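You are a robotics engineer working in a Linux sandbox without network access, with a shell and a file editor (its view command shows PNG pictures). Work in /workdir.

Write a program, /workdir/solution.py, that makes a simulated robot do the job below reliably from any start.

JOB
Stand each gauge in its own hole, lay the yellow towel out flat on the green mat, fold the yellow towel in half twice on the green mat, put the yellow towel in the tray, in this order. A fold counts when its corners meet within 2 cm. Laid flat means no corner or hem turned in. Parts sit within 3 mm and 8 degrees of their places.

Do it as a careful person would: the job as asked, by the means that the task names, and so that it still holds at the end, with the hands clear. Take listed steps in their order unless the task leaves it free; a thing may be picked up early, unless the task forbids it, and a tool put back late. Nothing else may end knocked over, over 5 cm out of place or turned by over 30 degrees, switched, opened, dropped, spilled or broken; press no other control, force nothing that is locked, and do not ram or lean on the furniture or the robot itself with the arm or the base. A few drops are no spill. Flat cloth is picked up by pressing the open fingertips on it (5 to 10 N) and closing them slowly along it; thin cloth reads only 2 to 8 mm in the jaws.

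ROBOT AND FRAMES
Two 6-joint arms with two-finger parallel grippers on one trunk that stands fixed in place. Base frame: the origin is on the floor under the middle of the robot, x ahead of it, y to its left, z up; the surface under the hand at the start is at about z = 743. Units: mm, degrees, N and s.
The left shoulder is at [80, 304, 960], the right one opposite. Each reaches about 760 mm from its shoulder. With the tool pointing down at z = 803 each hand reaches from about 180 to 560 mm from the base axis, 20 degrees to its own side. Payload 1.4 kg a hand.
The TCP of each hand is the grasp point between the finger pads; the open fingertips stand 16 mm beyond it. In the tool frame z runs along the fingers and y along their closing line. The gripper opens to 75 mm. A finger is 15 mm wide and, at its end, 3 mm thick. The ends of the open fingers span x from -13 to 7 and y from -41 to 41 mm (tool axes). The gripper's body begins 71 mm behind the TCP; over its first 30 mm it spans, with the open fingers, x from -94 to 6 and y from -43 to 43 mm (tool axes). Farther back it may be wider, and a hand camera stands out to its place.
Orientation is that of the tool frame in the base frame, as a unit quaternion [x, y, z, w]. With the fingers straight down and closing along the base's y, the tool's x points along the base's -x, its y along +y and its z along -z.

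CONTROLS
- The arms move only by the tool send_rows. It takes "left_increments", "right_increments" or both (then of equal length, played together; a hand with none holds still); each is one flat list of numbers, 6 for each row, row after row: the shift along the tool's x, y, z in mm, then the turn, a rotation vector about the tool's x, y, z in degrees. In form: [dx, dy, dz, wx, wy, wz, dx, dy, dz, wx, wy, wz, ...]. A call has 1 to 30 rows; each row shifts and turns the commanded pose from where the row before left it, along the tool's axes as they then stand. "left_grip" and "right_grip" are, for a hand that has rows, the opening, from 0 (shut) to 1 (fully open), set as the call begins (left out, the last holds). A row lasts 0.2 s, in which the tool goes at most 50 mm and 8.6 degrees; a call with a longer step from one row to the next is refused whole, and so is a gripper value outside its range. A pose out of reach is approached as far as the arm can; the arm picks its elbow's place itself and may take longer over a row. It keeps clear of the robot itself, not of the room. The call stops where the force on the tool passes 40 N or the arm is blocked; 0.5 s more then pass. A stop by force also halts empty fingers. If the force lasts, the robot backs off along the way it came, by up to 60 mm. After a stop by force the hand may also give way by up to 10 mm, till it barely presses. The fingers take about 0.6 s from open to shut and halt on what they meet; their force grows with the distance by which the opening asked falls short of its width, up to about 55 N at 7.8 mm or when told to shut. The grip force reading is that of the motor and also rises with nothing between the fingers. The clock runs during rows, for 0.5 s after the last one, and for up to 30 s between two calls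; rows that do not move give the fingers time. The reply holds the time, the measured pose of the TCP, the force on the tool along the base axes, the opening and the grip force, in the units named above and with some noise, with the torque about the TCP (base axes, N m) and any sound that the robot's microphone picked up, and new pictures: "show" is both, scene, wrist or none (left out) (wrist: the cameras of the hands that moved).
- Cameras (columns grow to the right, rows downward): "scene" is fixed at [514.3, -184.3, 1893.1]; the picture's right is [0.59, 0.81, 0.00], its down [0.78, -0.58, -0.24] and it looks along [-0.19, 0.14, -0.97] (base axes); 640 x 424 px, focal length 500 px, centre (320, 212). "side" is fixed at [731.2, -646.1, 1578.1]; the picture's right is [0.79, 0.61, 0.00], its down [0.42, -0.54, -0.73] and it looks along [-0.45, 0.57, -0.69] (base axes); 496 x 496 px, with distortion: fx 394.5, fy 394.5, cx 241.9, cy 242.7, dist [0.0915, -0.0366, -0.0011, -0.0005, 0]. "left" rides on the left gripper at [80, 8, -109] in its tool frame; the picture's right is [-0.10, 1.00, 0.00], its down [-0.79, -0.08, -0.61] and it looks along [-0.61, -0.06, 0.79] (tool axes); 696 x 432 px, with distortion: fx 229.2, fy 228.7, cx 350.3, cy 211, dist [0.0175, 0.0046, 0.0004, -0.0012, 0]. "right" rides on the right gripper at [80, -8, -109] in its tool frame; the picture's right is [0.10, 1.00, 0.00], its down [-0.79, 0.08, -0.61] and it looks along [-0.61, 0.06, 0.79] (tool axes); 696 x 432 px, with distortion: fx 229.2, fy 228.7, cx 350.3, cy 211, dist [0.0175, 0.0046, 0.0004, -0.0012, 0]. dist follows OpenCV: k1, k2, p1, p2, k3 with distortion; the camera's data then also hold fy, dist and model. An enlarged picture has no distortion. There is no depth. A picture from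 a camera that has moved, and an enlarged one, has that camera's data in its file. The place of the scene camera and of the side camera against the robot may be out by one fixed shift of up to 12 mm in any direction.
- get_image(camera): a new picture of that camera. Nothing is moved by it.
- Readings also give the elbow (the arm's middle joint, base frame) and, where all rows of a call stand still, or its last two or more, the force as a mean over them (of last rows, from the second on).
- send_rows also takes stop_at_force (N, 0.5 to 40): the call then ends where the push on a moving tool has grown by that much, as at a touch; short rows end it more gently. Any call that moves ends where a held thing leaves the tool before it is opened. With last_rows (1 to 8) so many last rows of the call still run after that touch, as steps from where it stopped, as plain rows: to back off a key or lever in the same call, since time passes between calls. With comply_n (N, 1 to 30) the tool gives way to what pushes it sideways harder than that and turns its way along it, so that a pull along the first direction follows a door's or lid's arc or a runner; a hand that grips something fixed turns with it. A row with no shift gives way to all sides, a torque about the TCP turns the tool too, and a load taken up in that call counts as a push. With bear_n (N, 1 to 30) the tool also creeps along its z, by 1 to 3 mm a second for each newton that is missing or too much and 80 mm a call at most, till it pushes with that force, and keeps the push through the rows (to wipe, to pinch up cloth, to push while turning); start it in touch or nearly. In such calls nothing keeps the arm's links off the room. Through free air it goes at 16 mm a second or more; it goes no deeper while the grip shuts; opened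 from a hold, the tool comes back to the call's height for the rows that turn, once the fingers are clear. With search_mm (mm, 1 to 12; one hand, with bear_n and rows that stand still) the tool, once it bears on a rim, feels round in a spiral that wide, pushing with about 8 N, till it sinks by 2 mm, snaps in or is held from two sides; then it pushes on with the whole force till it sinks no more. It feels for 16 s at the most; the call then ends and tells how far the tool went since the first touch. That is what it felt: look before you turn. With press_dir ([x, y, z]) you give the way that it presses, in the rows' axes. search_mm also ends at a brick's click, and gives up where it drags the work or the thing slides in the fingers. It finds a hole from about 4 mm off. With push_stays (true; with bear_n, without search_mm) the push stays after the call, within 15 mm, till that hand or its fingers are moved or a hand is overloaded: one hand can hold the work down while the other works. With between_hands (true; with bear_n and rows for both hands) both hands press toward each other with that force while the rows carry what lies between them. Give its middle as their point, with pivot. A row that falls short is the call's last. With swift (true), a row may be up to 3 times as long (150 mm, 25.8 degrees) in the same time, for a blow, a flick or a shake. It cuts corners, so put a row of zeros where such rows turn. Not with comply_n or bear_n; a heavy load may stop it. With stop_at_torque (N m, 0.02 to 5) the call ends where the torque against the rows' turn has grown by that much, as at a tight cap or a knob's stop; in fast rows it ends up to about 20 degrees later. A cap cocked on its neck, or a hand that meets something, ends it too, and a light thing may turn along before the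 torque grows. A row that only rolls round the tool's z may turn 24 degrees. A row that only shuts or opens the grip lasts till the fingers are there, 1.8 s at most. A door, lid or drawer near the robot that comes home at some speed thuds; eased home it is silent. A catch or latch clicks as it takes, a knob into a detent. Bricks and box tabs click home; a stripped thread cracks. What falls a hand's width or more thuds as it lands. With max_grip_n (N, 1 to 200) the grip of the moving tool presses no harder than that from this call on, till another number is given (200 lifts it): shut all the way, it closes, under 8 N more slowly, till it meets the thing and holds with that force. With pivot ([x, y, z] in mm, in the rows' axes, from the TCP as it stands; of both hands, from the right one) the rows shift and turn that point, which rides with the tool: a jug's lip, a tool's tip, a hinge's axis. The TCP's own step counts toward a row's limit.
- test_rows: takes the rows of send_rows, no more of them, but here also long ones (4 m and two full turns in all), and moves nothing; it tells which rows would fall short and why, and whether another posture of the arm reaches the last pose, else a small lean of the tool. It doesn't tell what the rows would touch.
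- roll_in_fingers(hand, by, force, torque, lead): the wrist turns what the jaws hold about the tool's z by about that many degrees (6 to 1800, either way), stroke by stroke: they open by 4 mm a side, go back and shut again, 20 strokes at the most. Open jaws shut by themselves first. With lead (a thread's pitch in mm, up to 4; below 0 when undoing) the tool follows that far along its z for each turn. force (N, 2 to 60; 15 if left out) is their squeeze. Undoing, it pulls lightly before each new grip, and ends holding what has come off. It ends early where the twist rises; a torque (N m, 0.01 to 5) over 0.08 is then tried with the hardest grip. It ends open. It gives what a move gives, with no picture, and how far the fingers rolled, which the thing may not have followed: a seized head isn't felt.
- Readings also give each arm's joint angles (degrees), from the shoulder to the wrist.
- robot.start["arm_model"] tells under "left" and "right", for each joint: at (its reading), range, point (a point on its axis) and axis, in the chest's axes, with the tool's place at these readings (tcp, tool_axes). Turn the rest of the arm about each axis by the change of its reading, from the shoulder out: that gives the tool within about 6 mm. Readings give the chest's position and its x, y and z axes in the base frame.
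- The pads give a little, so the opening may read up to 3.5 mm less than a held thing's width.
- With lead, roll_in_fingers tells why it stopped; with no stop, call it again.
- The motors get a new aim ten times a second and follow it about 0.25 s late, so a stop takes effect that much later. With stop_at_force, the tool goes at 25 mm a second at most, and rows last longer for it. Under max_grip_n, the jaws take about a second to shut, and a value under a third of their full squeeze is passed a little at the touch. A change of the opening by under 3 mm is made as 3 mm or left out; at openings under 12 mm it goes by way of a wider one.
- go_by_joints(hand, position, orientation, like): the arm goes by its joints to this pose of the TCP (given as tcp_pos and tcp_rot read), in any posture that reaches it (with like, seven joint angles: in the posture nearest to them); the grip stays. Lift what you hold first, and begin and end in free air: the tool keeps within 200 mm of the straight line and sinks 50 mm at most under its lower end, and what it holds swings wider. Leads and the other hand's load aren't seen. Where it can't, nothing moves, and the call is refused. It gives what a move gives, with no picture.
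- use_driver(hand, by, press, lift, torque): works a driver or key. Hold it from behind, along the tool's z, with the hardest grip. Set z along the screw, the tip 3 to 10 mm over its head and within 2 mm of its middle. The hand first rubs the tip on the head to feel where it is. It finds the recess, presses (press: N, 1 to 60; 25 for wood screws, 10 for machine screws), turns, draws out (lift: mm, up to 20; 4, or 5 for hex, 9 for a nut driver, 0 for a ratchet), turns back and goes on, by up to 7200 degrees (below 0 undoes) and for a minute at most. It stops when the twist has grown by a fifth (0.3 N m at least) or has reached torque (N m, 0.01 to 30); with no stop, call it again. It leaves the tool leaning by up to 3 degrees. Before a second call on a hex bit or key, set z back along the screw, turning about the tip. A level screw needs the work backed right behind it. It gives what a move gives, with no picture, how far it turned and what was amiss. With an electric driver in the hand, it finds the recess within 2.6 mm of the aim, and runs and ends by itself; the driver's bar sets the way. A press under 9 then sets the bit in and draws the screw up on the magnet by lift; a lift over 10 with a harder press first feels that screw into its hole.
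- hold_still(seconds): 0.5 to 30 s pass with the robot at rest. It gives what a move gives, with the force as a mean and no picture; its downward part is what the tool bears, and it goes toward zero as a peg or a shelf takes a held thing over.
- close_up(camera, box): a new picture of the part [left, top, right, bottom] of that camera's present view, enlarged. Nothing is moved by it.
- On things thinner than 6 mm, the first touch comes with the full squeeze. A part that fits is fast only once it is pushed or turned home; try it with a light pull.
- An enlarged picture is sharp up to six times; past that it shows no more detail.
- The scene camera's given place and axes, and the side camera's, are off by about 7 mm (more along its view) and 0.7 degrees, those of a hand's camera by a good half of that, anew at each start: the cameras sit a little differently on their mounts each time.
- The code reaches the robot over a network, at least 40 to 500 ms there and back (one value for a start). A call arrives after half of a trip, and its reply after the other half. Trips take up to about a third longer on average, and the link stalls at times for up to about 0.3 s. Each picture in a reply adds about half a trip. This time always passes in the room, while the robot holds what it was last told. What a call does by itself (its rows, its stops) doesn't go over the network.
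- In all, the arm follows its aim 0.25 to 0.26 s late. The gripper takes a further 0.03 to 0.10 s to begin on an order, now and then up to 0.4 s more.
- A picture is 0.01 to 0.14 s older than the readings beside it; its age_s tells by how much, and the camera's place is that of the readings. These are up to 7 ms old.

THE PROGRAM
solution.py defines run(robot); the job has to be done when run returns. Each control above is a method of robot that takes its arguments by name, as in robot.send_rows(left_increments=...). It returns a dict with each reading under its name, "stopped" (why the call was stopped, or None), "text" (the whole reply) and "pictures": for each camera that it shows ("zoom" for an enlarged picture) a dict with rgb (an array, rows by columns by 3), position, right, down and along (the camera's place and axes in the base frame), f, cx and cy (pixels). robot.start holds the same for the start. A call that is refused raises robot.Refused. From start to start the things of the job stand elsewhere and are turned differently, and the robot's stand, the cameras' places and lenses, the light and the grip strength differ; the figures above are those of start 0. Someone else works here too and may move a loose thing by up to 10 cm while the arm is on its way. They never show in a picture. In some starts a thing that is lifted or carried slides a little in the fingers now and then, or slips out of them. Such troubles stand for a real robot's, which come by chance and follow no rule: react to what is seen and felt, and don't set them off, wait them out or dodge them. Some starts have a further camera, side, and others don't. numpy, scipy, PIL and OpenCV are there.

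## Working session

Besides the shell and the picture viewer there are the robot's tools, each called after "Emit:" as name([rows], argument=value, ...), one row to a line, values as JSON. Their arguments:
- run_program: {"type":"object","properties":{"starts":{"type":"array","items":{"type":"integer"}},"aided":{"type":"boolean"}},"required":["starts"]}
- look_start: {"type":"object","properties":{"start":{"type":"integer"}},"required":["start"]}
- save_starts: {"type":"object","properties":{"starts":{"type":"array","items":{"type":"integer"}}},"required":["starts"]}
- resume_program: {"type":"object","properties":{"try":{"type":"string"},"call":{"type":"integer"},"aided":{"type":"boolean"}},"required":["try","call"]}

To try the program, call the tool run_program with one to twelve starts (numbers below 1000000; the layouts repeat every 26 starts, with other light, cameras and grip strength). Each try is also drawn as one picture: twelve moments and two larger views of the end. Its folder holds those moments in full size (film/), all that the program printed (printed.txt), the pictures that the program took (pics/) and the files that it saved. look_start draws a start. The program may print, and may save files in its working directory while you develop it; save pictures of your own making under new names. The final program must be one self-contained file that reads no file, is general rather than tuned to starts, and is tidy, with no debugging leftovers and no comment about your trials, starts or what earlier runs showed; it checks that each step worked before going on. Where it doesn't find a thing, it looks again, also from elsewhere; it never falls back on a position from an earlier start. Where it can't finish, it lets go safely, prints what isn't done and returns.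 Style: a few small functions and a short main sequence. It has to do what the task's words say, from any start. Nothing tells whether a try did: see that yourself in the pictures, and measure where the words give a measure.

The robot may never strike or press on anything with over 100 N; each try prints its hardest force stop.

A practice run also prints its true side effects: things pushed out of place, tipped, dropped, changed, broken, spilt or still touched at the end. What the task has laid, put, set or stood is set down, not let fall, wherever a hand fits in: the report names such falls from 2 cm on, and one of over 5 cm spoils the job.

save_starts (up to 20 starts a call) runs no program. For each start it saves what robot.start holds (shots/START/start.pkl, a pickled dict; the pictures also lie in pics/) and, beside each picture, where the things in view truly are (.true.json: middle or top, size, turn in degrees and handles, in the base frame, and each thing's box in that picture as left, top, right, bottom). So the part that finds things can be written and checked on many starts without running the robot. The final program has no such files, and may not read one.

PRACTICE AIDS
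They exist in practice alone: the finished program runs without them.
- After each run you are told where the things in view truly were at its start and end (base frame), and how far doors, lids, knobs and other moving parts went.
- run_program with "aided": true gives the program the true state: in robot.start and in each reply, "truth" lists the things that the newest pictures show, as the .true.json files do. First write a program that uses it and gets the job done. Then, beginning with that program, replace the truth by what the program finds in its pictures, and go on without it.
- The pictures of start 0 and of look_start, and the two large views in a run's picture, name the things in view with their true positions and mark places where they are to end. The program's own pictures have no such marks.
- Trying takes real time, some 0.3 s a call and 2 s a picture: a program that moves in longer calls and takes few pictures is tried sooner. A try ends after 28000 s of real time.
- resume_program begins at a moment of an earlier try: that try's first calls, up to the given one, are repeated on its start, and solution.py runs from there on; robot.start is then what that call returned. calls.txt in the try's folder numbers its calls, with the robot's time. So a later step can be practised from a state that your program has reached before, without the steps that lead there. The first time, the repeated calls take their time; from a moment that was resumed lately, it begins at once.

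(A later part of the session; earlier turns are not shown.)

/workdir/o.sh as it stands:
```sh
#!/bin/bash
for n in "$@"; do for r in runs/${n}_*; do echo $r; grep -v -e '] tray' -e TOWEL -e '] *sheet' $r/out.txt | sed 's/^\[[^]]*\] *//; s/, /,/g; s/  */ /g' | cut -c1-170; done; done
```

Emit:
run_program(starts=[13,14,15,16,17,18,19,20,21,22,23,24], aided=true)

```text
start 13: the program ran to its end; ended at 1345 s after 593 calls; force stops 0; side effects: none; picture: runs/126_start13/film.png
truly, at the start (base frame, mm): oak block middle [553.0, 317.0, 755.0], turned 92.0 degrees; sixteen millimetre gauge middle [440.0, 242.0, 771.0], turned -73.0 degrees; twenty millimetre gauge middle [310.0, 320.0, 771.0], turned 160.0 degrees; twenty-four millimetre gauge middle [392.0, 318.0, 771.0], turned 79.0 degrees; twenty-eight millimetre gauge middle [457.0, 431.0, 771.0], turned -36.0 degrees; thirty-two millimetre gauge middle [310.0, 250.0, 771.0], turned 96.0 degrees; thirty-six millimetre gauge middle [358.0, 398.0, 771.0], turned -135.0 degrees; forty millimetre gauge middle [450.0, 342.0, 771.0], turned 140.0 degrees; yellow towel middle [435.0, -195.0, 763.0], its own corners [[442.0, -240.0, 744.0], [541.0, -229.0, 744.0], [540.0, -217.0, 744.0], [363.0, -87.0, 744.0]], 27% lying open; green mat top [555.0, -50.0, 743.0], turned -90.0 degrees; tray top [470.0, -435.0, 744.0], turned -90.0 degrees
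truly, at the end (base frame, mm): oak block middle [553.0, 317.0, 755.0], turned 92.0 degrees; sixteen millimetre gauge middle [575.0, 377.0, 783.0], turned -52.0 degrees; twenty millimetre gauge middle [576.0, 340.0, 783.0], turned 80.0 degrees; twenty-four millimetre gauge middle [577.0, 301.0, 783.0], turned 49.0 degrees; twenty-eight millimetre gauge middle [579.0, 260.0, 783.0], turned -66.0 degrees; thirty-two millimetre gauge middle [526.0, 366.0, 783.0], turned 136.0 degrees; thirty-six millimetre gauge middle [528.0, 319.0, 783.0], turned -154.0 degrees; forty millimetre gauge middle [529.0, 269.0, 783.0], turned 129.0 degrees; yellow towel middle [446.0, -439.0, 748.0], its own corners [[500.0, -342.0, 749.0], [500.0, -343.0, 747.0], [514.0, -353.0, 755.0], [508.0, -344.0, 755.0]], 27% lying open; green mat top [555.0, -50.0, 743.0], turned -90.0 degrees; tray top [470.0, -435.0, 744.0], turned -90.0 degrees; tray middle [470.0, -435.0, 755.0], turned -90.0 degrees
[17 26s] calib [556.6 -50.1   0.2] 0.73 5 5
[181 311s] gauges done
The job is done.
real 3018 cpu 41

start 14: the program ran to its end; ended at 1185 s after 573 calls; force stops 0; side effects: none; picture: runs/126_start14/film.png
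truly, at the start (base frame, mm): oak block middle [480.0, 310.0, 755.0], turned -90.0 degrees; sixteen millimetre gauge middle [331.0, 239.0, 771.0], turned 147.0 degrees; twenty millimetre gauge middle [354.0, 301.0, 771.0], turned -41.0 degrees; twenty-four millimetre gauge middle [447.0, 463.0, 771.0], turned -56.0 degrees; twenty-eight millimetre gauge middle [229.0, 248.0, 771.0], turned -18.0 degrees; thirty-two millimetre gauge middle [360.0, 461.0, 771.0], turned -87.0 degrees; thirty-six millimetre gauge middle [217.0, 347.0, 771.0], turned -41.0 degrees; forty millimetre gauge middle [287.0, 422.0, 771.0], turned 168.0 degrees; yellow towel middle [275.0, -215.0, 760.0], its own corners [[267.0, -260.0, 744.0], [363.0, -304.0, 771.0], [371.0, -223.0, 744.0], [193.0, -87.0, 743.0]], 30% lying open; green mat top [455.0, -50.0, 743.0], turned -90.0 degrees; tray top [370.0, -435.0, 744.0], turned -90.0 degrees
truly, at the end (base frame, mm): oak block middle [480.0, 310.0, 755.0], turned -90.0 degrees; sixteen millimetre gauge middle [456.0, 251.0, 783.0], turned 157.0 degrees; twenty millimetre gauge middle [456.0, 287.0, 783.0], turned 26.0 degrees; twenty-four millimetre gauge middle [455.0, 327.0, 783.0], turned -106.0 degrees; twenty-eight millimetre gauge middle [456.0, 368.0, 783.0], turned 113.0 degrees; thirty-two millimetre gauge middle [504.0, 260.0, 783.0], turned -117.0 degrees; thirty-six millimetre gauge middle [504.0, 308.0, 783.0], turned 5.0 degrees; forty millimetre gauge middle [504.0, 358.0, 783.0], turned 128.0 degrees; yellow towel middle [449.0, -64.0, 745.0], its own corners [[565.0, 142.0, 745.0], [326.0, 105.0, 770.0], [326.0, -264.0, 755.0], [580.0, -248.0, 750.0]], 96% lying open; green mat top [455.0, -50.0, 743.0], turned -90.0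 degrees; tray top [370.0, -435.0, 744.0], turned -90.0 degrees; tray middle [370.0, -435.0, 755.0], turned -90.0 degrees
[17 24s] calib [456.7 -50.5  -0.3] 0.73 5 5
[225 366s] gauges done
The job is done.
real 2434 cpu 45

start 15: the program ran to its end; ended at 1125 s after 565 calls; force stops 0; side effects: none; picture: runs/126_start15/film.png
truly, at the start (base frame, mm): oak block middle [641.0, 312.0, 755.0], turned -149.0 degrees; sixteen millimetre gauge middle [409.0, 396.0, 771.0], turned 61.0 degrees; twenty millimetre gauge middle [343.0, 198.0, 771.0], turned 134.0 degrees; twenty-four millimetre gauge middle [461.0, 402.0, 771.0], turned -132.0 degrees; twenty-eight millimetre gauge middle [320.0, 360.0, 771.0], turned 30.0 degrees; thirty-two millimetre gauge middle [397.0, 245.0, 771.0], turned -168.0 degrees; thirty-six millimetre gauge middle [464.0, 263.0, 771.0], turned -72.0 degrees; forty millimetre gauge middle [571.0, 440.0, 771.0], turned -113.0 degrees; yellow towel middle [341.0, -259.0, 761.0], its own corners [[319.0, -291.0, 744.0], [315.0, -402.0, 784.0], [371.0, -271.0, 779.0], [273.0, -161.0, 747.0]], 29% lying open; green mat top [555.0, -100.0, 743.0], turned -90.0 degrees; tray top [470.0, -485.0, 744.0], turned -90.0 degrees; tray middle [470.0, -485.0, 755.0], turned -90.0 degrees
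truly, at the end (base frame, mm): oak block middle [640.0, 312.0, 755.0], turned -149.0 degrees; sixteen millimetre gauge middle [576.0, 302.0, 783.0], turned 70.0 degrees; twenty millimetre gauge middle [608.0, 321.0, 783.0], turned -176.0 degrees; twenty-four millimetre gauge middle [641.0, 341.0, 783.0], turned -142.0 degrees; twenty-eight millimetre gauge middle [677.0, 362.0, 783.0], turned -20.0 degrees; thirty-two millimetre gauge middle [609.0, 265.0, 783.0], turned -158.0 degrees; thirty-six millimetre gauge middle [650.0, 289.0, 783.0], turned -71.0 degrees; forty millimetre gauge middle [693.0, 315.0, 783.0], turned -113.0 degrees; yellow towel middle [436.0, -108.0, 752.0], its own corners [[369.0, 33.0, 772.0], [427.0, -2.0, 750.0], [400.0, -204.0, 751.0], [429.0, -289.0, 759.0]], 39% lying open; green mat top [555.0, -100.0, 743.0], turned -90.0 degrees; tray top [470.0, -485.0, 744.0], turned -90.0 degrees; tray middle [470.0, -485.0, 755.0], turned -90.0 degrees
[17 21s] calib [ 556.  -100.     0.2] 0.68 5 5
[192 282s] gauges done
The job is done.
real 2550 cpu 40

start 16: the program ran to its end; ended at 1238 s after 607 calls; force stops 0; side effects: none; picture: runs/126_start16/film.png
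truly, at the start (base frame, mm): oak block middle [639.0, 259.0, 755.0], turned 136.0 degrees; sixteen millimetre gauge middle [361.0, 229.0, 771.0], turned -38.0 degrees; twenty millimetre gauge middle [303.0, 198.0, 771.0], turned 21.0 degrees; twenty-four millimetre gauge middle [476.0, 416.0, 771.0], turned 136.0 degrees; twenty-eight millimetre gauge middle [528.0, 446.0, 771.0], turned -130.0 degrees; thirty-two millimetre gauge middle [425.0, 320.0, 771.0], turned 65.0 degrees; thirty-six millimetre gauge middle [412.0, 209.0, 771.0], turned 164.0 degrees; forty millimetre gauge middle [487.0, 249.0, 771.0], turned -88.0 degrees; yellow towel middle [377.0, -183.0, 764.0], its own corners [[352.0, -234.0, 744.0], [488.0, -223.0, 750.0], [464.0, -162.0, 744.0], [279.0, -76.0, 741.0]], 27% lying open; green mat top [555.0, -100.0, 743.0], turned -90.0 degrees; tray top [470.0, -485.0, 744.0], turned -90.0 degrees
truly, at the end (base frame, mm): oak block middle [639.0, 259.0, 755.0], turned 136.0 degrees; sixteen millimetre gauge middle [613.0, 318.0, 783.0], turned -58.0 degrees; twenty millimetre gauge middle [640.0, 292.0, 783.0], turned 31.0 degrees; twenty-four millimetre gauge middle [668.0, 264.0, 783.0], turned 136.0 degrees; twenty-eight millimetre gauge middle [697.0, 236.0, 783.0], turned -150.0 degrees; thirty-two millimetre gauge middle [585.0, 277.0, 783.0], turned 65.0 degrees; thirty-six millimetre gauge middle [620.0, 243.0, 783.0], turned 153.0 degrees; forty millimetre gauge middle [656.0, 208.0, 783.0], turned -88.0 degrees; yellow towel middle [444.0, -487.0, 748.0], its own corners [[514.0, -396.0, 750.0], [511.0, -407.0, 757.0], [479.0, -394.0, 745.0], [511.0, -394.0, 745.0]], 26% lying open; green mat top [555.0, -100.0, 743.0], turned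 -90.0 degrees; tray top [470.0, -485.0, 744.0], turned -90.0 degrees; tray middle [470.0, -485.0, 755.0], turned -90.0 degrees
[17 21s] calib [ 556.  -100.5   -0.3] 0.63 5 5
[185 283s] gauges done
The job is done.
real 3058 cpu 42

start 17: the program ran to its end; ended at 402 s after 343 calls; force stops 0; side effects: none; picture: runs/126_start17/film.png
truly, at the start (base frame, mm): oak block middle [550.0, 379.0, 755.0], turned 5.0 degrees; sixteen millimetre gauge middle [303.0, 321.0, 771.0], turned 169.0 degrees; twenty millimetre gauge middle [479.0, 287.0, 771.0], turned 136.0 degrees; twenty-four millimetre gauge middle [335.0, 502.0, 771.0], turned 30.0 degrees; twenty-eight millimetre gauge middle [250.0, 307.0, 771.0], turned -156.0 degrees; thirty-two millimetre gauge middle [575.0, 277.0, 771.0], turned 25.0 degrees; thirty-six millimetre gauge middle [224.0, 382.0, 771.0], turned -24.0 degrees; forty millimetre gauge middle [352.0, 406.0, 771.0], turned -81.0 degrees; yellow towel middle [295.0, -172.0, 764.0], its own corners [[267.0, -184.0, 744.0], [298.0, -278.0, 768.0], [289.0, -227.0, 779.0], [191.0, -38.0, 744.0]], 28% lying open; green mat top [455.0, 0.0, 743.0], turned -90.0 degrees; tray top [370.0, -385.0, 744.0], turned -90.0 degrees; tray middle [370.0, -385.0, 755.0], turned -90.0 degrees
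truly, at the end (base frame, mm): oak block middle [550.0, 379.0, 755.0], turned 5.0 degrees; sixteen millimetre gauge middle [610.0, 361.0, 783.0], turned 129.0 degrees; twenty millimetre gauge middle [547.0, 311.0, 750.0], turned 89.0 degrees; twenty-four millimetre gauge middle [335.0, 502.0, 771.0], turned 30.0 degrees; twenty-eight millimetre gauge middle [250.0, 307.0, 771.0], turned -156.0 degrees; thirty-two millimetre gauge middle [597.0, 408.0, 783.0], turned 35.0 degrees; thirty-six millimetre gauge middle [224.0, 382.0, 771.0], turned -24.0 degrees; forty millimetre gauge middle [352.0, 406.0, 771.0], turned -81.0 degrees; yellow towel middle [295.0, -172.0, 764.0], its own corners [[267.0, -184.0, 744.0], [298.0, -278.0, 768.0], [289.0, -227.0, 779.0], [191.0, -38.0, 744.0]], 28% lying open; green mat top [455.0, 0.0, 743.0], turned -90.0 degrees; tray top [370.0, -385.0, 744.0], turned -90.0 degrees; tray middle [370.0, -385.0, 755.0], turned -90.0 degrees
[17 22s] calib [456.    0.1  -0.1] 0.82 4 5
[79 112s] STOPPED stopped in row 5 (left hand): the held thing left the tool; the commanded pose is now the measured one
Stopped: not all the gauges stand in their holes. Not done: stand each gauge in its hole, lay the towel out flat, fold it once, fold it again, put it in the tray.
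real 792 cpu 90

start 18: the program ran to its end; ended at 1200 s after 537 calls; force stops 0; side effects: none; picture: runs/126_start18/film.png
truly, at the start (base frame, mm): oak block middle [654.0, 356.0, 755.0], turned 4.0 degrees; sixteen millimetre gauge middle [326.0, 376.0, 771.0], turned -113.0 degrees; twenty millimetre gauge middle [506.0, 305.0, 771.0], turned 110.0 degrees; twenty-four millimetre gauge middle [402.0, 252.0, 771.0], turned 33.0 degrees; twenty-eight millimetre gauge middle [395.0, 340.0, 771.0], turned 58.0 degrees; thirty-two millimetre gauge middle [411.0, 416.0, 771.0], turned 69.0 degrees; thirty-six millimetre gauge middle [311.0, 284.0, 771.0], turned -136.0 degrees; forty millimetre gauge middle [575.0, 499.0, 771.0], turned -34.0 degrees; yellow towel middle [402.0, -143.0, 766.0], its own corners [[401.0, -181.0, 744.0], [500.0, -185.0, 784.0], [496.0, -116.0, 744.0], [310.0, -54.0, 744.0]], 23% lying open; green mat top [555.0, -50.0, 743.0], turned -90.0 degrees; tray top [470.0, -435.0, 744.0], turned -90.0 degrees; tray middle [470.0, -435.0, 755.0], turned -90.0 degrees
truly, at the end (base frame, mm): oak block middle [653.0, 356.0, 755.0], turned 4.0 degrees; sixteen millimetre gauge middle [714.0, 336.0, 783.0], turned -83.0 degrees; twenty millimetre gauge middle [677.0, 334.0, 783.0], turned 109.0 degrees; twenty-four millimetre gauge middle [638.0, 331.0, 783.0], turned 43.0 degrees; twenty-eight millimetre gauge middle [597.0, 328.0, 783.0], turned 59.0 degrees; thirty-two millimetre gauge middle [701.0, 384.0, 783.0], turned 59.0 degrees; thirty-six millimetre gauge middle [653.0, 381.0, 783.0], turned -176.0 degrees; forty millimetre gauge middle [603.0, 377.0, 783.0], turned -54.0 degrees; yellow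 towel middle [417.0, -42.0, 754.0], its own corners [[415.0, -272.0, 778.0], [474.0, -63.0, 796.0], [493.0, 151.0, 746.0], [355.0, 92.0, 760.0]], 38% lying open; green mat top [555.0, -50.0, 743.0], turned -90.0 degrees; tray top [470.0, -435.0, 744.0], turned -90.0 degrees; tray middle [470.0, -435.0, 755.0], turned -90.0 degrees
[17 27s] calib [555.6 -48.7   0.4] 0.66 5 5
[185 336s] gauges done
[409 895s] STOPPED stopped in row 12 (left hand): the arm was blocked; the commanded pose is now the measured one
[432 948s] STOPPED stopped in row 5 (left hand): the held thing left the tool; the commanded pose is now the measured one
[473 1053s] STOPPED stopped in row 6 (left hand): the held thing left the tool; the commanded pose is now the measured one
[496 1106s] STOPPED stopped in row 8 (left hand): the held thing left the tool; the commanded pose is now the measured one
[500 1118s] STOPPED stopped in row 18 (right hand): the arm was blocked; the commanded pose is now the measured one
[522 1166s] STOPPED stopped in row 6 (left hand): the held thing left the tool; the commanded pose is now the measured one
[526 1178s] STOPPED stopped in row 18 (right hand): the arm was blocked; the commanded pose is now the measured one
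The job is done.
real 2578 cpu 35

start 19: the program ran to its end; ended at 761 s after 403 calls; force stops 0; side effects: none; picture: runs/126_start19/film.png
truly, at the start (base frame, mm): oak block middle [602.0, 281.0, 755.0], turned -19.0 degrees; sixteen millimetre gauge middle [362.0, 372.0, 771.0], turned 145.0 degrees; twenty millimetre gauge middle [465.0, 163.0, 771.0], turned -115.0 degrees; twenty-four millimetre gauge middle [549.0, 158.0, 771.0], turned -159.0 degrees; twenty-eight millimetre gauge middle [358.0, 247.0, 771.0], turned 152.0 degrees; thirty-two millimetre gauge middle [295.0, 219.0, 771.0], turned -92.0 degrees; thirty-six millimetre gauge middle [412.0, 197.0, 771.0], turned 1.0 degrees; forty millimetre gauge middle [616.0, 154.0, 771.0], turned -11.0 degrees; yellow towel middle [363.0, -211.0, 762.0], its own corners [[369.0, -260.0, 744.0], [465.0, -249.0, 744.0], [446.0, -249.0, 749.0], [289.0, -58.0, 744.0]], 31% lying open; green mat top [555.0, -150.0, 743.0], turned -90.0 degrees; tray top [470.0, -535.0, 744.0], turned -90.0 degrees
truly, at the end (base frame, mm): oak block middle [602.0, 281.0, 755.0], turned -19.0 degrees; sixteen millimetre gauge middle [649.0, 239.0, 783.0], turned 125.0 degrees; twenty millimetre gauge middle [615.0, 251.0, 783.0], turned -95.0 degrees; twenty-four millimetre gauge middle [577.0, 264.0, 783.0], turned -168.0 degrees; twenty-eight millimetre gauge middle [539.0, 277.0, 783.0], turned 143.0 degrees; thirty-two millimetre gauge middle [657.0, 288.0, 783.0], turned -22.0 degrees; thirty-six millimetre gauge middle [611.0, 304.0, 783.0], turned 11.0 degrees; forty millimetre gauge middle [564.0, 320.0, 783.0], turned -1.0 degrees; yellow towel middle [444.0, -547.0, 749.0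], its own corners [[501.0, -459.0, 749.0], [500.0, -458.0, 754.0], [502.0, -443.0, 745.0], [506.0, -457.0, 747.0]], 25% lying open; green mat top [555.0, -150.0, 743.0], turned -90.0 degrees; tray top [470.0, -535.0, 744.0], turned -90.0 degrees; tray middle [470.0, -535.0, 755.0], turned -90.0 degrees
[17 21s] calib [ 556.6 -149.5    0.2] 0.74 5 5
[189 272s] gauges done
[240 395s] STOPPED stopped in row 6 (left hand): the arm was blocked (arm near the other arm); the commanded pose is now the measured one
The job is done.
real 1707 cpu 34

start 20: the program ran to its end; ended at 710 s after 467 calls; force stops 0; side effects: none; picture: runs/126_start20/film.png
truly, at the start (base frame, mm): oak block middle [712.0, 334.0, 755.0], turned 16.0 degrees; sixteen millimetre gauge middle [353.0, 384.0, 771.0], turned 157.0 degrees; twenty millimetre gauge middle [357.0, 318.0, 771.0], turned 133.0 degrees; twenty-four millimetre gauge middle [567.0, 433.0, 771.0], turned -64.0 degrees; twenty-eight millimetre gauge middle [503.0, 395.0, 771.0], turned -7.0 degrees; thirty-two millimetre gauge middle [360.0, 442.0, 771.0], turned -31.0 degrees; thirty-six millimetre gauge middle [410.0, 261.0, 771.0], turned 115.0 degrees; forty millimetre gauge middle [487.0, 273.0, 771.0], turned -135.0 degrees; yellow towel middle [409.0, -160.0, 763.0], its own corners [[421.0, -202.0, 744.0], [522.0, -185.0, 744.0], [536.0, -138.0, 744.0], [307.0, -67.0, 744.0]], 29% lying open; green mat top [555.0, -50.0, 743.0], turned -90.0 degrees; tray top [470.0, -435.0, 744.0], turned -90.0 degrees
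truly, at the end (base frame, mm): oak block middle [679.0, 332.0, 755.0], turned 20.0 degrees; sixteen millimetre gauge middle [518.0, 116.0, 774.0], turned 148.0 degrees; twenty millimetre gauge middle [357.0, 318.0, 771.0], turned 133.0 degrees; twenty-four millimetre gauge middle [567.0, 433.0, 771.0], turned -64.0 degrees; twenty-eight millimetre gauge middle [503.0, 395.0, 771.0], turned -7.0 degrees; thirty-two millimetre gauge middle [360.0, 442.0, 771.0], turned -31.0 degrees; thirty-six millimetre gauge middle [410.0, 261.0, 771.0], turned 115.0 degrees; forty millimetre gauge middle [487.0, 273.0, 771.0], turned -135.0 degrees; yellow towel middle [409.0, -160.0, 763.0], its own corners [[421.0, -202.0, 744.0], [522.0, -185.0, 744.0], [536.0, -138.0, 744.0], [307.0, -67.0, 744.0]], 29% lying open; green mat top [555.0, -50.0, 743.0], turned -90.0 degrees; tray top [470.0, -435.0, 744.0], turned -90.0 degrees; tray middle [470.0, -435.0, 755.0], turned -90.0 degrees
[17 24s] calib [557.9 -49.6   0.1] 0.68 5 5
Stopped: not all the gauges stand in their holes. Not done: stand each gauge in its hole, lay the towel out flat, fold it once, fold it again, put it in the tray.
real 1191 cpu 72

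start 21: the program ran to its end; ended at 1113 s after 562 calls; force stops 0; side effects: none; picture: runs/126_start21/film.png
truly, at the start (base frame, mm): oak block middle [641.0, 298.0, 755.0], turned -139.0 degrees; sixteen millimetre gauge middle [316.0, 264.0, 771.0], turned 17.0 degrees; twenty millimetre gauge middle [375.0, 238.0, 771.0], turned -155.0 degrees; twenty-four millimetre gauge middle [466.0, 347.0, 771.0], turned -46.0 degrees; twenty-eight millimetre gauge middle [422.0, 399.0, 771.0], turned -29.0 degrees; thirty-two millimetre gauge middle [458.0, 259.0, 771.0], turned -6.0 degrees; thirty-six millimetre gauge middle [374.0, 339.0, 771.0], turned 162.0 degrees; forty millimetre gauge middle [275.0, 338.0, 771.0], turned -12.0 degrees; yellow towel middle [305.0, -127.0, 764.0], its own corners [[293.0, -176.0, 748.0], [398.0, -192.0, 744.0], [414.0, -125.0, 744.0], [266.0, -23.0, 744.0]], 27% lying open; green mat top [505.0, -50.0, 743.0], turned -90.0 degrees; tray top [420.0, -435.0, 744.0], turned -90.0 degrees
truly, at the end (base frame, mm): oak block middle [639.0, 298.0, 755.0], turned -139.0 degrees; sixteen millimetre gauge middle [578.0, 277.0, 783.0], turned 76.0 degrees; twenty millimetre gauge middle [606.0, 301.0, 783.0], turned -115.0 degrees; twenty-four millimetre gauge middle [635.0, 327.0, 783.0], turned -76.0 degrees; twenty-eight millimetre gauge middle [666.0, 354.0, 783.0], turned -39.0 degrees; thirty-two millimetre gauge middle [617.0, 246.0, 783.0], turned -6.0 degrees; thirty-six millimetre gauge middle [653.0, 278.0, 783.0], turned 152.0 degrees; forty millimetre gauge middle [690.0, 311.0, 783.0], turned -80.0 degrees; yellow towel middle [447.0, -86.0, 746.0], its own corners [[343.0, 99.0,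 774.0], [568.0, 107.0, 757.0], [577.0, -285.0, 744.0], [324.0, -246.0, 754.0]], 87% lying open; green mat top [505.0, -50.0, 743.0], turned -90.0 degrees; tray top [420.0, -435.0, 744.0], turned -90.0 degrees; tray middle [420.0, -435.0, 755.0], turned -90.0 degrees
[17 21s] calib [507.3 -51.1   0. ] 0.69 5 5
[181 263s] gauges done
The job is done.
real 2590 cpu 39

start 22: the program ran to its end; ended at 808 s after 419 calls; force stops 0; side effects: none; picture: runs/126_start22/film.png
truly, at the start (base frame, mm): oak block middle [550.0, 321.0, 755.0], turned -159.0 degrees; sixteen millimetre gauge middle [337.0, 336.0, 771.0], turned -86.0 degrees; twenty millimetre gauge middle [267.0, 456.0, 771.0], turned 85.0 degrees; twenty-four millimetre gauge middle [511.0, 461.0, 771.0], turned 112.0 degrees; twenty-eight millimetre gauge middle [400.0, 309.0, 771.0], turned -157.0 degrees; thirty-two millimetre gauge middle [388.0, 229.0, 771.0], turned -91.0 degrees; thirty-six millimetre gauge middle [222.0, 383.0, 771.0], turned 133.0 degrees; forty millimetre gauge middle [285.0, 285.0, 771.0], turned 21.0 degrees; yellow towel middle [277.0, -191.0, 767.0], its own corners [[254.0, -233.0, 744.0], [335.0, -275.0, 772.0], [363.0, -218.0, 744.0], [239.0, -61.0, 744.0]], 25% lying open; green mat top [455.0, -50.0, 743.0], turned -90.0 degrees; tray top [370.0, -435.0, 744.0], turned -90.0 degrees
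truly, at the end (base frame, mm): oak block middle [550.0, 321.0, 755.0], turned -159.0 degrees; sixteen millimetre gauge middle [486.0, 322.0, 783.0], turned -77.0 degrees; twenty millimetre gauge middle [520.0, 336.0, 783.0], turned 45.0 degrees; twenty-four millimetre gauge middle [557.0, 349.0, 783.0], turned 112.0 degrees; twenty-eight millimetre gauge middle [595.0, 364.0, 783.0], turned -147.0 degrees; thirty-two millimetre gauge middle [511.0, 280.0, 783.0], turned -81.0 degrees; thirty-six millimetre gauge middle [557.0, 297.0, 783.0], turned -57.0 degrees; forty millimetre gauge middle [603.0, 314.0, 783.0], turned 71.0 degrees; yellow towel middle [412.0, -455.0, 748.0], its own corners [[473.0, -378.0, 749.0], [472.0, -376.0, 752.0], [472.0, -349.0, 752.0], [471.0, -360.0, 763.0]], 28% lying open; green mat top [455.0, -50.0, 743.0], turned -90.0 degrees; tray top [371.0, -452.0, 744.0], turned -89.0 degrees; tray middle [371.0, -452.0, 755.0], turned -89.0 degrees
[17 22s] calib [458.3 -50.6   0. ] 0.72 5 5
[173 260s] gauges done
[192 297s] STOPPED stopped in row 5 (left hand): the arm was blocked (arm near the other arm); the commanded pose is now the measured one
The job is done.
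real 1842 cpu 34

start 23: the program ran to its end; ended at 729 s after 390 calls; force stops 1, the hardest at 40 N; side effects: none; picture: runs/126_start23/film.png
truly, at the start (base frame, mm): oak block middle [568.0, 266.0, 755.0], turned 87.0 degrees; sixteen millimetre gauge middle [384.0, 198.0, 771.0], turned -172.0 degrees; twenty millimetre gauge middle [386.0, 322.0, 771.0], turned -122.0 degrees; twenty-four millimetre gauge middle [328.0, 260.0, 771.0], turned 106.0 degrees; twenty-eight millimetre gauge middle [392.0, 251.0, 771.0], turned 43.0 degrees; thirty-two millimetre gauge middle [470.0, 313.0, 771.0], turned -13.0 degrees; thirty-six millimetre gauge middle [487.0, 420.0, 771.0], turned -60.0 degrees; forty millimetre gauge middle [330.0, 315.0, 771.0], turned -19.0 degrees; yellow towel middle [325.0, -245.0, 761.0], its own corners [[323.0, -290.0, 744.0], [423.0, -296.0, 744.0], [457.0, -248.0, 744.0], [264.0, -126.0, 730.0]], 29% lying open; green mat top [555.0, -100.0, 743.0], turned -90.0 degrees; tray top [470.0, -485.0, 744.0], turned -90.0 degrees
truly, at the end (base frame, mm): oak block middle [568.0, 266.0, 755.0], turned 87.0 degrees; sixteen millimetre gauge middle [594.0, 324.0, 783.0], turned -152.0 degrees; twenty millimetre gauge middle [593.0, 287.0, 783.0], turned 168.0 degrees; twenty-four millimetre gauge middle [590.0, 248.0, 783.0], turned 122.0 degrees; twenty-eight millimetre gauge middle [588.0, 208.0, 783.0], turned 33.0 degrees; thirty-two millimetre gauge middle [545.0, 317.0, 783.0], turned -8.0 degrees; thirty-six millimetre gauge middle [542.0, 270.0, 783.0], turned -80.0 degrees; forty millimetre gauge middle [540.0, 220.0, 783.0], turned -39.0 degrees; yellow towel middle [441.0, -494.0,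 749.0], its own corners [[497.0, -386.0, 748.0], [503.0, -407.0, 747.0], [509.0, -412.0, 748.0], [508.0, -418.0, 758.0]], 26% lying open; green mat top [555.0, -100.0, 743.0], turned -90.0 degrees; tray top [470.0, -485.0, 744.0], turned -90.0 degrees; tray middle [470.0, -485.0, 755.0], turned -90.0 degrees
[17 21s] calib [ 556.4 -101.5   -0.1] 0.82 5 5
[176 266s] gauges done
[213 345s] STOPPED stopped in row 1 (left hand): the force on the tool passed its limit at 40 N (the readings are from after the stop) (forearm on the other arm); the commanded pose is now the measured one
The job is done.
real 1551 cpu 32

start 24: the program ran to its end; ended at 771 s after 376 calls; force stops 0; side effects: none; picture: runs/126_start24/film.png
truly, at the start (base frame, mm): oak block middle [618.0, 367.0, 755.0], turned 105.0 degrees; sixteen millimetre gauge middle [373.0, 470.0, 771.0], turned 168.0 degrees; twenty millimetre gauge middle [250.0, 310.0, 771.0], turned -94.0 degrees; twenty-four millimetre gauge middle [446.0, 297.0, 771.0], turned -175.0 degrees; twenty-eight millimetre gauge middle [326.0, 430.0, 771.0], turned 32.0 degrees; thirty-two millimetre gauge middle [449.0, 438.0, 771.0], turned -175.0 degrees; thirty-six millimetre gauge middle [324.0, 341.0, 771.0], turned 141.0 degrees; forty millimetre gauge middle [391.0, 397.0, 771.0], turned 87.0 degrees; yellow towel middle [326.0, -134.0, 765.0], its own corners [[309.0, -179.0, 744.0], [405.0, -208.0, 744.0], [421.0, -183.0, 744.0], [280.0, -5.0, 744.0]], 26% lying open; green mat top [505.0, 0.0, 743.0], turned -90.0 degrees; tray top [420.0, -385.0, 744.0], turned -90.0 degrees; tray middle [420.0, -385.0, 755.0], turned -90.0 degrees
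truly, at the end (base frame, mm): oak block middle [618.0, 367.0, 755.0], turned 104.0 degrees; sixteen millimetre gauge middle [627.0, 430.0, 783.0], turned -172.0 degrees; twenty millimetre gauge middle [636.0, 395.0, 783.0], turned -34.0 degrees; twenty-four millimetre gauge middle [645.0, 357.0, 783.0], turned 175.0 degrees; twenty-eight millimetre gauge middle [655.0, 317.0, 783.0], turned -9.0 degrees; thirty-two millimetre gauge middle [581.0, 409.0, 783.0], turned 175.0 degrees; thirty-six millimetre gauge middle [593.0, 363.0, 783.0], turned 131.0 degrees; forty millimetre gauge middle [605.0, 314.0, 783.0], turned 78.0 degrees; yellow towel middle [409.0, -393.0, 749.0], its own corners [[476.0, -305.0, 754.0], [482.0, -315.0, 754.0], [477.0, -301.0, 745.0], [476.0, -301.0, 747.0]], 25% lying open; green mat top [505.0, 0.0, 743.0], turned -90.0 degrees; tray top [420.0, -385.0, 744.0], turned -90.0 degrees; tray middle [420.0, -385.0, 755.0], turned -90.0 degrees
[17 25s] calib [506.7   0.2  -0.1] 0.69 5 5
[20 31s] side [-12.7   2.   -6.7  -0.    0.3  -0.3] 0.58 229
[188 311s] gauges done
The job is done.
real 1678 cpu 32
```

```bash
cd /workdir; python3 seq.py 126
```

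```text
start13 P P P P (1:2/26/z3 2:23/27/z18 3:32/41/z0) P (1:14/19/z0 2:19/18/z0 3:32/49/z5) P (1:14/15/z0 2:22/21/z0 3:29/50/z5) P (1:12/12/z0 2:21/20/z0 3:33/57/z3) P P P (1:21/25/z0 2:18/23/z0 3:32/47/z0) T (0:16/34/z11 2:20/24/z19 3:5/8/z15) S0 S1 S2 S3 () S2 () T (3:24/27/z13) S0 S1 S2 S3 () *DONE FLAT@1203* *DONE fold 1@1263* *DONE fold 2@1303* *DONE tray@1343*
start14 P P P (1:14/20/z0) T (0:13/23/z11 2:24/22/z17 3:17/16/z0) S0 S1 S2 S3 () S2 () T (1:28/63/z3) S0 S1 S2 S3 (1:52/85/z0 2:10/7/z11) P (1:23/47/z1 3:10/10/z0) T (0:14/23/z13 2:16/18/z10 3:23/33/z0) S0 S1 S2 S3 (0:11/8/z0) S0 S3 (0:17/15/z0) P (0:14/13/z0 2:11/12/z0) T (0:-1/6/z11 1:14/18/z6 3:26/33/z26)
start15 O P P P P (0:6/13/z12 2:25/30/z19) P (0:8/12/z10 2:23/30/z19 3:2/6/z11) T (0:12/14/z0 3:17/16/z0) S0 S1 S2 S3 (1:14/17/z0 3:10/10/z0) T (0:12/31/z12 2:12/12/z16) S0 S1 S2 S3 (0:3/8/z11) *DONE FLAT@855* *DONE fold 1@911* O P P O
start16 P P P P P P P P P P P P (0:29/33/z12 1:26/41/z0 3:17/30/z0) P P (1:29/45/z0 2:14/20/z0 3:10/11/z0) T (0:23/43/z13 2:10/15/z13 3:11/16/z15) S0 S1 S2 S3 () *DONE FLAT@1108* *DONE fold 1@1165* *DONE fold 2@1202* *DONE tray@1237*
start17 
start18 P P () T (0:16/23/z10 2:14/17/z10 3:10/17/z5) S0 S1 S2 S3 (3:12/14/z0) S2 S3 () T (0:10/9/z0 3:18/24/z12) S0 S1 S2 S3 (3:10/16/z0) S3 (3:10/27/z0) T !Failed_stopped (2:7/8/z10 3:28/46/z0) P !Failed_stopped P P !Failed_stopped P !Failed_stopped !Failed_stopped P !Failed_stopped !Failed_stopped
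start19 P P (2:6/14/z19 3:15/24/z0) P !Failed_stopped (2:6/14/z19 3:15/24/z0) P (1:22/35/z0 3:11/14/z0) T (0:18/35/z8 2:12/17/z12) S0 S1 S2 S3 (0:15/20/z9) S0 () *DONE FLAT@630* *DONE fold 1@689* *DONE fold 2@726* *DONE tray@761*
start20 
start21 P P P P (0:58/76/z11 2:0/2/z11) P P (1:8/10/z12 2:16/33/z13) T (0:12/10/z7 1:13/14/z0 3:12/19/z0) S0 S1 S2 S3 (3:17/25/z0) T (0:15/26/z12 2:17/25/z9 3:40/55/z19) P (0:13/20/z12 1:14/16/z4 2:10/26/z9 3:12/7/z0) T (1:16/21/z0 2:7/10/z12 3:21/30/z0) S0 S1 S2 S3 (1:16/20/z0 2:3/6/z11 3:21/30/z0) P () S0 S1 S2 S3 (1:10/14/z0 2:12/12/z0) T
start22 P !Failed_stopped P P (1:12/12/z0 2:12/27/z4 3:12/26/z5) P P (1:13/17/z0 3:23/34/z8) T (0:4/11/z15 1:16/18/z0 2:28/33/z16) S0 S1 S2 S3 (2:15/17/z16) S2 (2:8/10/z12) *DONE FLAT@683* *DONE fold 1@737* *DONE fold 2@773* *DONE tray@807*
start23 P (3:21/30/z0) P P (3:22/23/z0) T (0:23/35/z18 2:13/14/z14 3:0/4/z16) S0 S1 S2 S3 (2:12/12/z12) S2 () *DONE FLAT@596* *DONE fold 1@653* *DONE fold 2@693* *DONE tray@729*
start24 P () P (3:13/12/z0) P (0:12/13/z13 1:18/19/z0 3:11/13/z9) T (0:12/18/z11 2:12/15/z6 3:2/4/z11) S0 S1 S2 S3 () *DONE FLAT@635* *DONE fold 1@693* *DONE fold 2@732* *DONE tray@770*
```

```bash
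cd /workdir && for s in 13 16 19 22 23 24; do echo == $s; grep -E "on mat|FOLDED|truly|clamped|\]  laid max| in max|END|DONE|TROUBLE|SCOOP|corner \[" runs/126_start$s/out.txt | sed 's/  */ /g; s/, /,/g' | cut -c1-170; done
```

```text
== 13
[537 1203s] DONE FLAT
[549 1237s] on mat {'10': (5,[-2,-5,-2]),'32': (2,[1,2,0])} [2.5,2.5]
[557 1263s] FOLDED (138.0,396.0) [-0.8 1.7 -9.7 -3.3] 15
[557 1263s] truly max 382 [[0,-1,8],[0,1,9],[4,-377,29],[2,-380,32]] [444 28] 
[557 1263s] DONE fold 1
[558 1263s] SCOOP seen 35.74 length 360.6
[565 1280s] clamped max 374 [[0,-1,8],[0,1,9],[0,-371,30],[-1,-369,34]] [444 28] 2.5
[567 1285s] corner [-6.8 24.8] 13.5 true [[-5,-2],[-6,-6]]
[569 1293s] laid max 18 [[0,-1,8],[0,1,10],[6,-1,22],[6,-5,25]] [448 1] 2.5
[574 1303s] FOLDED (138.0,198.0) [5. 5.7 1.7 1.9] 15
[574 1303s] truly max 12 [[0,-1,2],[0,1,4],[9,-1,9],[8,-4,11]] [448 3] 
[574 1303s] DONE fold 2
[575 1303s] END [-154.9 211.8] [ 36.3 437.3]
[583 1322s] clamped max 13 [[0,0,1],[0,0,3],[9,-1,9],[9,-3,10]] [448 3] 12.0
[586 1334s] in max 18 [[0,0,3],[0,0,5],[14,-10,11],[8,-1,11]] [ 500 -342] 11.2
[592 1343s] FOLDED (138.0,198.0) [ 6.3 10.4 2. 3.4] 1
[592 1343s] truly max 18 [[0,0,3],[0,0,5],[13,-10,11],[7,-1,11]] [ 500 -342] 
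[593 1343s] END [-108.4 -113.8] [45. 88.9]
[593 1343s] DONE tray
== 16
[550 1108s] DONE FLAT
[563 1140s] on mat {'10': (3,[-2,2,-1]),'32': (31,[31,0,2])} [2.4,2.4]
[571 1165s] FOLDED (138.0,396.0) [ 2.2 0.7 -0. -9.4] 16
[571 1165s] truly max 382 [[-15,0,0],[15,0,1],[20,-378,23],[22,-379,27]] [427 -21] 
[571 1165s] DONE fold 1
[572 1165s] SCOOP seen 28.89 length 363.03
[579 1181s] clamped max 380 [[-15,0,0],[15,0,1],[15,-377,28],[12,-378,28]] [427 -21] 2.4
[581 1186s] corner [-10.1 15.7] 15.64 true [[1,5],[-29,5]]
[583 1193s] laid max 36 [[-16,0,0],[16,0,3],[19,-2,9],[12,-6,16]] [438 -62] 2.4
[588 1202s] FOLDED (138.0,198.0) [2.8 3.4 2.6 1.5] 14
[588 1202s] truly max 37 [[16,0,0],[-16,0,0],[20,-1,5],[12,-5,16]] [437 -61] 
[588 1202s] DONE fold 2
[589 1202s] END [-146.2 204.5] [ 37.8 427.4]
[597 1218s] clamped max 37 [[16,0,0],[-16,0,0],[20,0,5],[15,-5,12]] [437 -61] 12.0
[600 1229s] in max 36 [[16,0,1],[-16,0,1],[19,-2,6],[16,-13,13]] [ 495 -394] 11.2
[606 1237s] FOLDED (138.0,198.0) [3. 2.8 2.8 1.2] -1
[606 1237s] truly max 36 [[15,0,1],[-15,0,1],[19,-1,6],[16,-12,13]] [ 495 -394] 
[607 1237s] END [ -98.2 -107.4] [47.4 96.4]
[607 1237s] DONE tray
== 19
[240 395s] TROUBLE Failed stopped in row 6 (left hand): the arm was blocked (arm near the other [('work',1792),('lay_anew',1805),('pinch',1520)]
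[344 630s] DONE FLAT
[357 662s] on mat {'10': (2,[0,-1,-2]),'32': (5,[3,2,4])} [2.5,2.5]
[366 689s] FOLDED (138.0,396.0) [ -2.5 1.6 -10.6 -5.6] 16
[366 689s] truly max 384 [[-1,0,0],[1,0,2],[0,-381,30],[0,-382,32]] [443 -71] 
[366 689s] DONE fold 1
[367 689s] SCOOP seen 29.75 length 361.53
[375 706s] clamped max 379 [[-1,0,0],[1,0,2],[-6,-377,34],[-1,-371,37]] [443 -71] 2.5
[377 710s] corner [-13.2 18.5] 18.47 true [[1,4],[5,6]]
[379 717s] laid max 17 [[-1,-1,0],[1,1,2],[-4,-1,10],[-7,-2,16]] [ 452 -103] 2.5
[384 726s] FOLDED (138.0,198.0) [ 5.6 1.7 0.9 -0.3] 16
[384 726s] truly max 10 [[0,-1,0],[0,1,2],[-4,-1,4],[-5,-2,10]] [ 451 -103] 
[384 726s] DONE fold 2
[385 726s] END [-152. 208.] [ 36.5 433.8]
[393 742s] clamped max 9 [[0,-1,0],[0,1,2],[-3,0,4],[-4,0,9]] [ 451 -102] 4.2
[396 752s] in max 17 [[-2,7,1],[2,-7,3],[-2,-10,5],[-4,-8,10]] [ 503 -451] 3.9
[402 761s] FOLDED (138.0,198.0) [ 4.8 3.7 -8.2 0.2] 1
[402 761s] truly max 17 [[-1,7,1],[1,-7,3],[-3,-8,5],[-4,-7,10]] [ 504 -450] 
[403 761s] END [-106.2 -111.3] [43.3 92. ]
[403 761s] DONE tray
== 22
[192 297s] TROUBLE Failed stopped in row 5 (left hand): the arm was blocked (arm near the other [('work',1792),('lay_anew',1810),('lay_by_two',1691)]
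[362 683s] DONE FLAT
[374 714s] on mat {'10': (7,[-1,-6,-4]),'32': (15,[0,-4,15])} [2.3,2.3]
[382 737s] FOLDED (138.0,396.0) [-0.2 0.3 -4.7 -0. ] 17
[382 737s] truly max 385 [[0,2,0],[0,-2,14],[5,-381,26],[5,-375,30]] [395 12] 
[382 737s] DONE fold 1
[383 737s] SCOOP seen 34.23 length 362.53
[391 753s] clamped max 380 [[0,2,0],[0,-2,14],[-1,-376,29],[3,-365,33]] [395 12] 2.3
[393 758s] corner [-10.7 25.8] 17.37 true [[-6,0],[-6,-4]]
[395 764s] laid max 11 [[0,0,0],[0,0,9],[2,-8,6],[-1,-3,11]] [404 -16] 2.3
[400 773s] FOLDED (138.0,198.0) [ 5.2 -0. 1.5 4.2] 16
[400 773s] truly max 10 [[0,0,0],[0,0,9],[2,-8,6],[0,-2,9]] [404 -16] 
[400 773s] DONE fold 2
[401 773s] END [-82.2 211.2] [103. 433.7]
[409 789s] clamped max 10 [[0,0,0],[0,0,9],[2,-9,6],[0,-2,9]] [404 -15] 4.3
[412 800s] in max 29 [[0,5,8],[0,-5,19],[0,-23,5],[0,-21,8]] [ 471 -354] 4.3
[418 807s] FOLDED (138.0,198.0) [2.7 2.7 3. 4.2] 1
[418 807s] truly max 29 [[0,5,8],[0,-5,19],[0,-23,5],[0,-21,8]] [ 471 -354] 
[419 807s] END [ -33.3 -113.6] [110.1 90.2]
[419 807s] DONE tray
== 23
[329 596s] DONE FLAT
[342 628s] on mat {'10': (7,[-1,-4,6]),'32': (4,[0,3,-3])} [2.1,2.7]
[350 653s] FOLDED (138.0,396.0) [ 2.4 -7.3 -5.4 -4.5] 14
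[350 653s] truly max 379 [[0,1,3],[0,-1,7],[6,-375,25],[7,-376,33]] [448 -16] 
[350 653s] DONE fold 1
[351 653s] SCOOP seen 30.26 length 364.01
[361 672s] clamped max 378 [[0,1,3],[0,-1,7],[2,-375,28],[3,-375,33]] [448 -16] 2.7
[363 676s] corner [-6. 13.5] 14.66 true [[-4,-1],[-5,2]]
[365 683s] laid max 17 [[0,0,2],[0,0,3],[7,-2,5],[4,-11,14]] [457 -57] 2.7
[370 693s] FOLDED (138.0,198.0) [ 2.2 2.3 -2.6 1.6] 11
[370 693s] truly max 18 [[0,0,1],[0,0,3],[7,-2,3],[7,-10,13]] [457 -57] 
[370 693s] DONE fold 2
[371 693s] END [-138.4 208.7] [ 35.9 427.5]
[380 710s] clamped max 19 [[0,0,1],[0,0,2],[7,-3,4],[6,-12,13]] [456 -46] 3.9
[383 720s] in max 35 [[2,-10,3],[-2,10,4],[9,-15,4],[8,-21,15]] [ 499 -396] 3.9
[389 729s] FOLDED (138.0,198.0) [2. 5.9 3.6 5.8] -2
[389 729s] truly max 35 [[3,-10,3],[-3,10,4],[9,-15,4],[8,-21,14]] [ 500 -396] 
[390 729s] END [-104.8 -111.9] [41.9 92.4]
[390 729s] DONE tray
== 24
[319 635s] DONE FLAT
[332 669s] on mat {'10': (6,[2,-6,-2]),'32': (3,[-1,-3,2])} [2.4,2.4]
[340 693s] FOLDED (138.0,396.0) [-0.8 1.3 -6.5 -8. ] 15
[340 693s] truly max 384 [[-1,1,0],[1,-1,1],[4,-377,28],[5,-382,29]] [399 83] 
[340 693s] DONE fold 1
[341 693s] SCOOP seen 25.32 length 363.86
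[348 710s] clamped max 383 [[-1,1,0],[1,-1,1],[0,-380,32],[4,-369,33]] [399 83] 2.7
[350 715s] corner [-5. 10.7] 15.95 true [[-2,6],[-5,9]]
[352 722s] laid max 31 [[0,1,0],[0,-1,1],[0,-2,13],[-4,-5,30]] [412 40] 2.7
[357 732s] FOLDED (138.0,198.0) [3.1 1.3 1.5 0.4] 15
[357 732s] truly max 12 [[0,0,0],[0,0,1],[0,-3,8],[0,-1,12]] [410 41] 
[357 732s] DONE fold 2
[358 732s] END [-137.9 202. ] [ 47.9 426.5]
[366 750s] clamped max 12 [[0,0,0],[0,0,1],[0,-3,8],[0,0,12]] [410 41] 11.9
[369 761s] in max 17 [[0,0,1],[0,0,3],[0,-4,10],[5,-14,10]] [ 476 -301] 11.9
[375 770s] FOLDED (138.0,198.0) [ 3.1 4.9 -1.5 -6.3] -3
[375 770s] truly max 17 [[0,0,1],[0,0,3],[0,-4,10],[6,-13,10]] [ 476 -301] 
[376 770s] END [ -88.8 -106.6] [64. 91.4]
[376 770s] DONE tray
```

```bash
cd /workdir && for r in runs/12[0-5]_*; do if grep -q " in max" $r/out.txt; then echo == $r; grep -B9 " in max" $r/out.txt | grep -E "truly|clamped| in max|glide|easiest" | sed 's/  */ /g; s/, /,/g' | cut -c1-120; fi; done 2>/dev/null | head -70; for s in 13 16 19 22 23 24; do grep -B7 " in max" runs/126_start$s/out.txt | grep -E "glide|easiest|shut" | sed 's/  */ /g; s/, /,/g' | tr '\n' ' '; echo; done
```

```text
== runs/125_start12
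[279 594s] truly max 18 [[0,0,1],[0,0,6],[-1,-15,3],[-3,-15,10]] [457 -53] 
[280 594s] easiest right [10,np.float64(-28.99856067755576)] 6
[285 605s] glide [0.2 1.4 0. ] [0. 0. 0.] -1.25
[288 609s] clamped max 16 [[0,0,1],[0,0,6],[-1,-14,3],[-3,-13,10]] [457 -53] 11.9
[291 620s] in max 31 [[1,2,24],[-1,-2,28],[-6,-11,8],[3,-27,12]] [ 503 -384] 11.6
== runs/125_start2
[210 446s] truly max 19 [[1,1,0],[-1,-1,10],[0,-3,10],[-4,-10,14]] [411 -57] 
[211 446s] easiest right [5,np.float64(30.13485194650508)] 6
[216 456s] glide [1. 3.1 0. ] [0. 0. 0.] -0.29
[219 460s] clamped max 19 [[1,1,0],[-1,-1,10],[0,-3,10],[-4,-10,14]] [410 -54] 13.3
[222 471s] in max 23 [[2,1,1],[-2,-1,13],[-1,-5,12],[-3,-16,15]] [ 464 -394] 13.3
== runs/125_start3
[309 754s] truly max 13 [[-1,0,0],[1,0,6],[-7,-1,5],[-11,-4,6]] [455 -15] 
[310 754s] easiest right [10,np.float64(-17.179228473220576)] 6
[315 768s] glide [-0.8 1.7 0. ] [0. 0. 0.] -0.23
[318 773s] clamped max 13 [[-1,0,0],[1,0,6],[-7,0,5],[-11,-4,6]] [453 -7] 4.0
[321 784s] in max 25 [[0,0,7],[0,0,13],[0,-19,5],[-2,-24,6]] [ 507 -334] 4.2
== runs/125_start6
[230 558s] truly max 20 [[0,0,0],[0,0,5],[-2,1,5],[-5,-5,19]] [412 -57] 
[231 558s] easiest right [10,np.float64(-6.225776025828395)] 6
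[236 572s] glide [0. 1.9 0. ] [0. 0. 0.] -0.41
[239 576s] clamped max 20 [[0,0,0],[0,0,5],[-2,2,5],[-5,-4,19]] [412 -57] 11.2
[242 588s] in max 25 [[-1,0,1],[1,0,5],[-1,0,7],[-5,-13,22]] [ 482 -395] 9.8
== runs/125_start7
[286 617s] truly max 11 [[0,0,0],[0,0,2],[-2,-1,4],[-6,-8,6]] [456 91] 
[287 617s] easiest right [0,np.float64(-23.029462287376475)] 6
[292 630s] glide [-0.6 2.3 0. ] [0. 0. 0.] 0.22
[295 634s] clamped max 10 [[0,0,0],[0,0,2],[-2,-1,4],[-5,-7,6]] [456 91] 12.3
[298 646s] in max 13 [[0,0,1],[0,0,3],[-3,-1,5],[-5,-11,7]] [ 523 -247] 12.2
== runs/125_start8
[182 368s] truly max 10 [[0,-1,1],[0,1,8],[-5,3,9],[-6,0,9]] [414 -14] 
[183 368s] easiest right [5,np.float64(-5.851763505837539)] 6
[188 379s] glide [-0.2 1.5 0. ] [0. 0. 0.] -0.22
[191 383s] clamped max 10 [[0,-1,1],[0,1,8],[-5,3,9],[-6,0,10]] [414 -14] 11.5
[194 393s] in max 9 [[0,0,2],[0,0,9],[-4,3,10],[-3,-5,10]] [ 481 -343] 10.2
[575 1303s] easiest right [5,np.float64(-21.98417544668621)] 6 [580 1318s] glide [0.4 1.3 0. ] [0. 0. 0.] -0.06 [582 1322s] shut [12.0] [12.0] 
[589 1202s] easiest right [15,np.float64(-20.775919177869525)] 6 [594 1214s] glide [0.7 1.7 0. ] [0. 0. 0.] -1.66 [596 1218s] shut [12.0] [12.0] 
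[385 726s] easiest right [25,np.float64(-21.6589082959523)] 6 [390 737s] glide [1.1 1.9 0. ] [0. 0. 0.] -0.33 [392 742s] shut [4.2] [4.2] 
[401 773s] easiest right [10,np.float64(40.0)] 6 [406 784s] glide [1.5 2.2 0. ] [0. 0. 0.] -1.33 [408 789s] shut [4.3] [4.3] 
[371 693s] easiest right [10,np.float64(-22.963035301991454)] 6 [377 706s] glide [ 0. -1.2 0. ] [-0.9 3.9 0.5] -0.42 [379 710s] shut [3.9] [3.9] 
[358 732s] easiest right [0,np.float64(-11.247723435101364)] 6 [363 746s] glide [-0.9 3.1 0. ] [0. 0. 0.] -0.74 [365 750s] shut [11.9] [11.9] 
```

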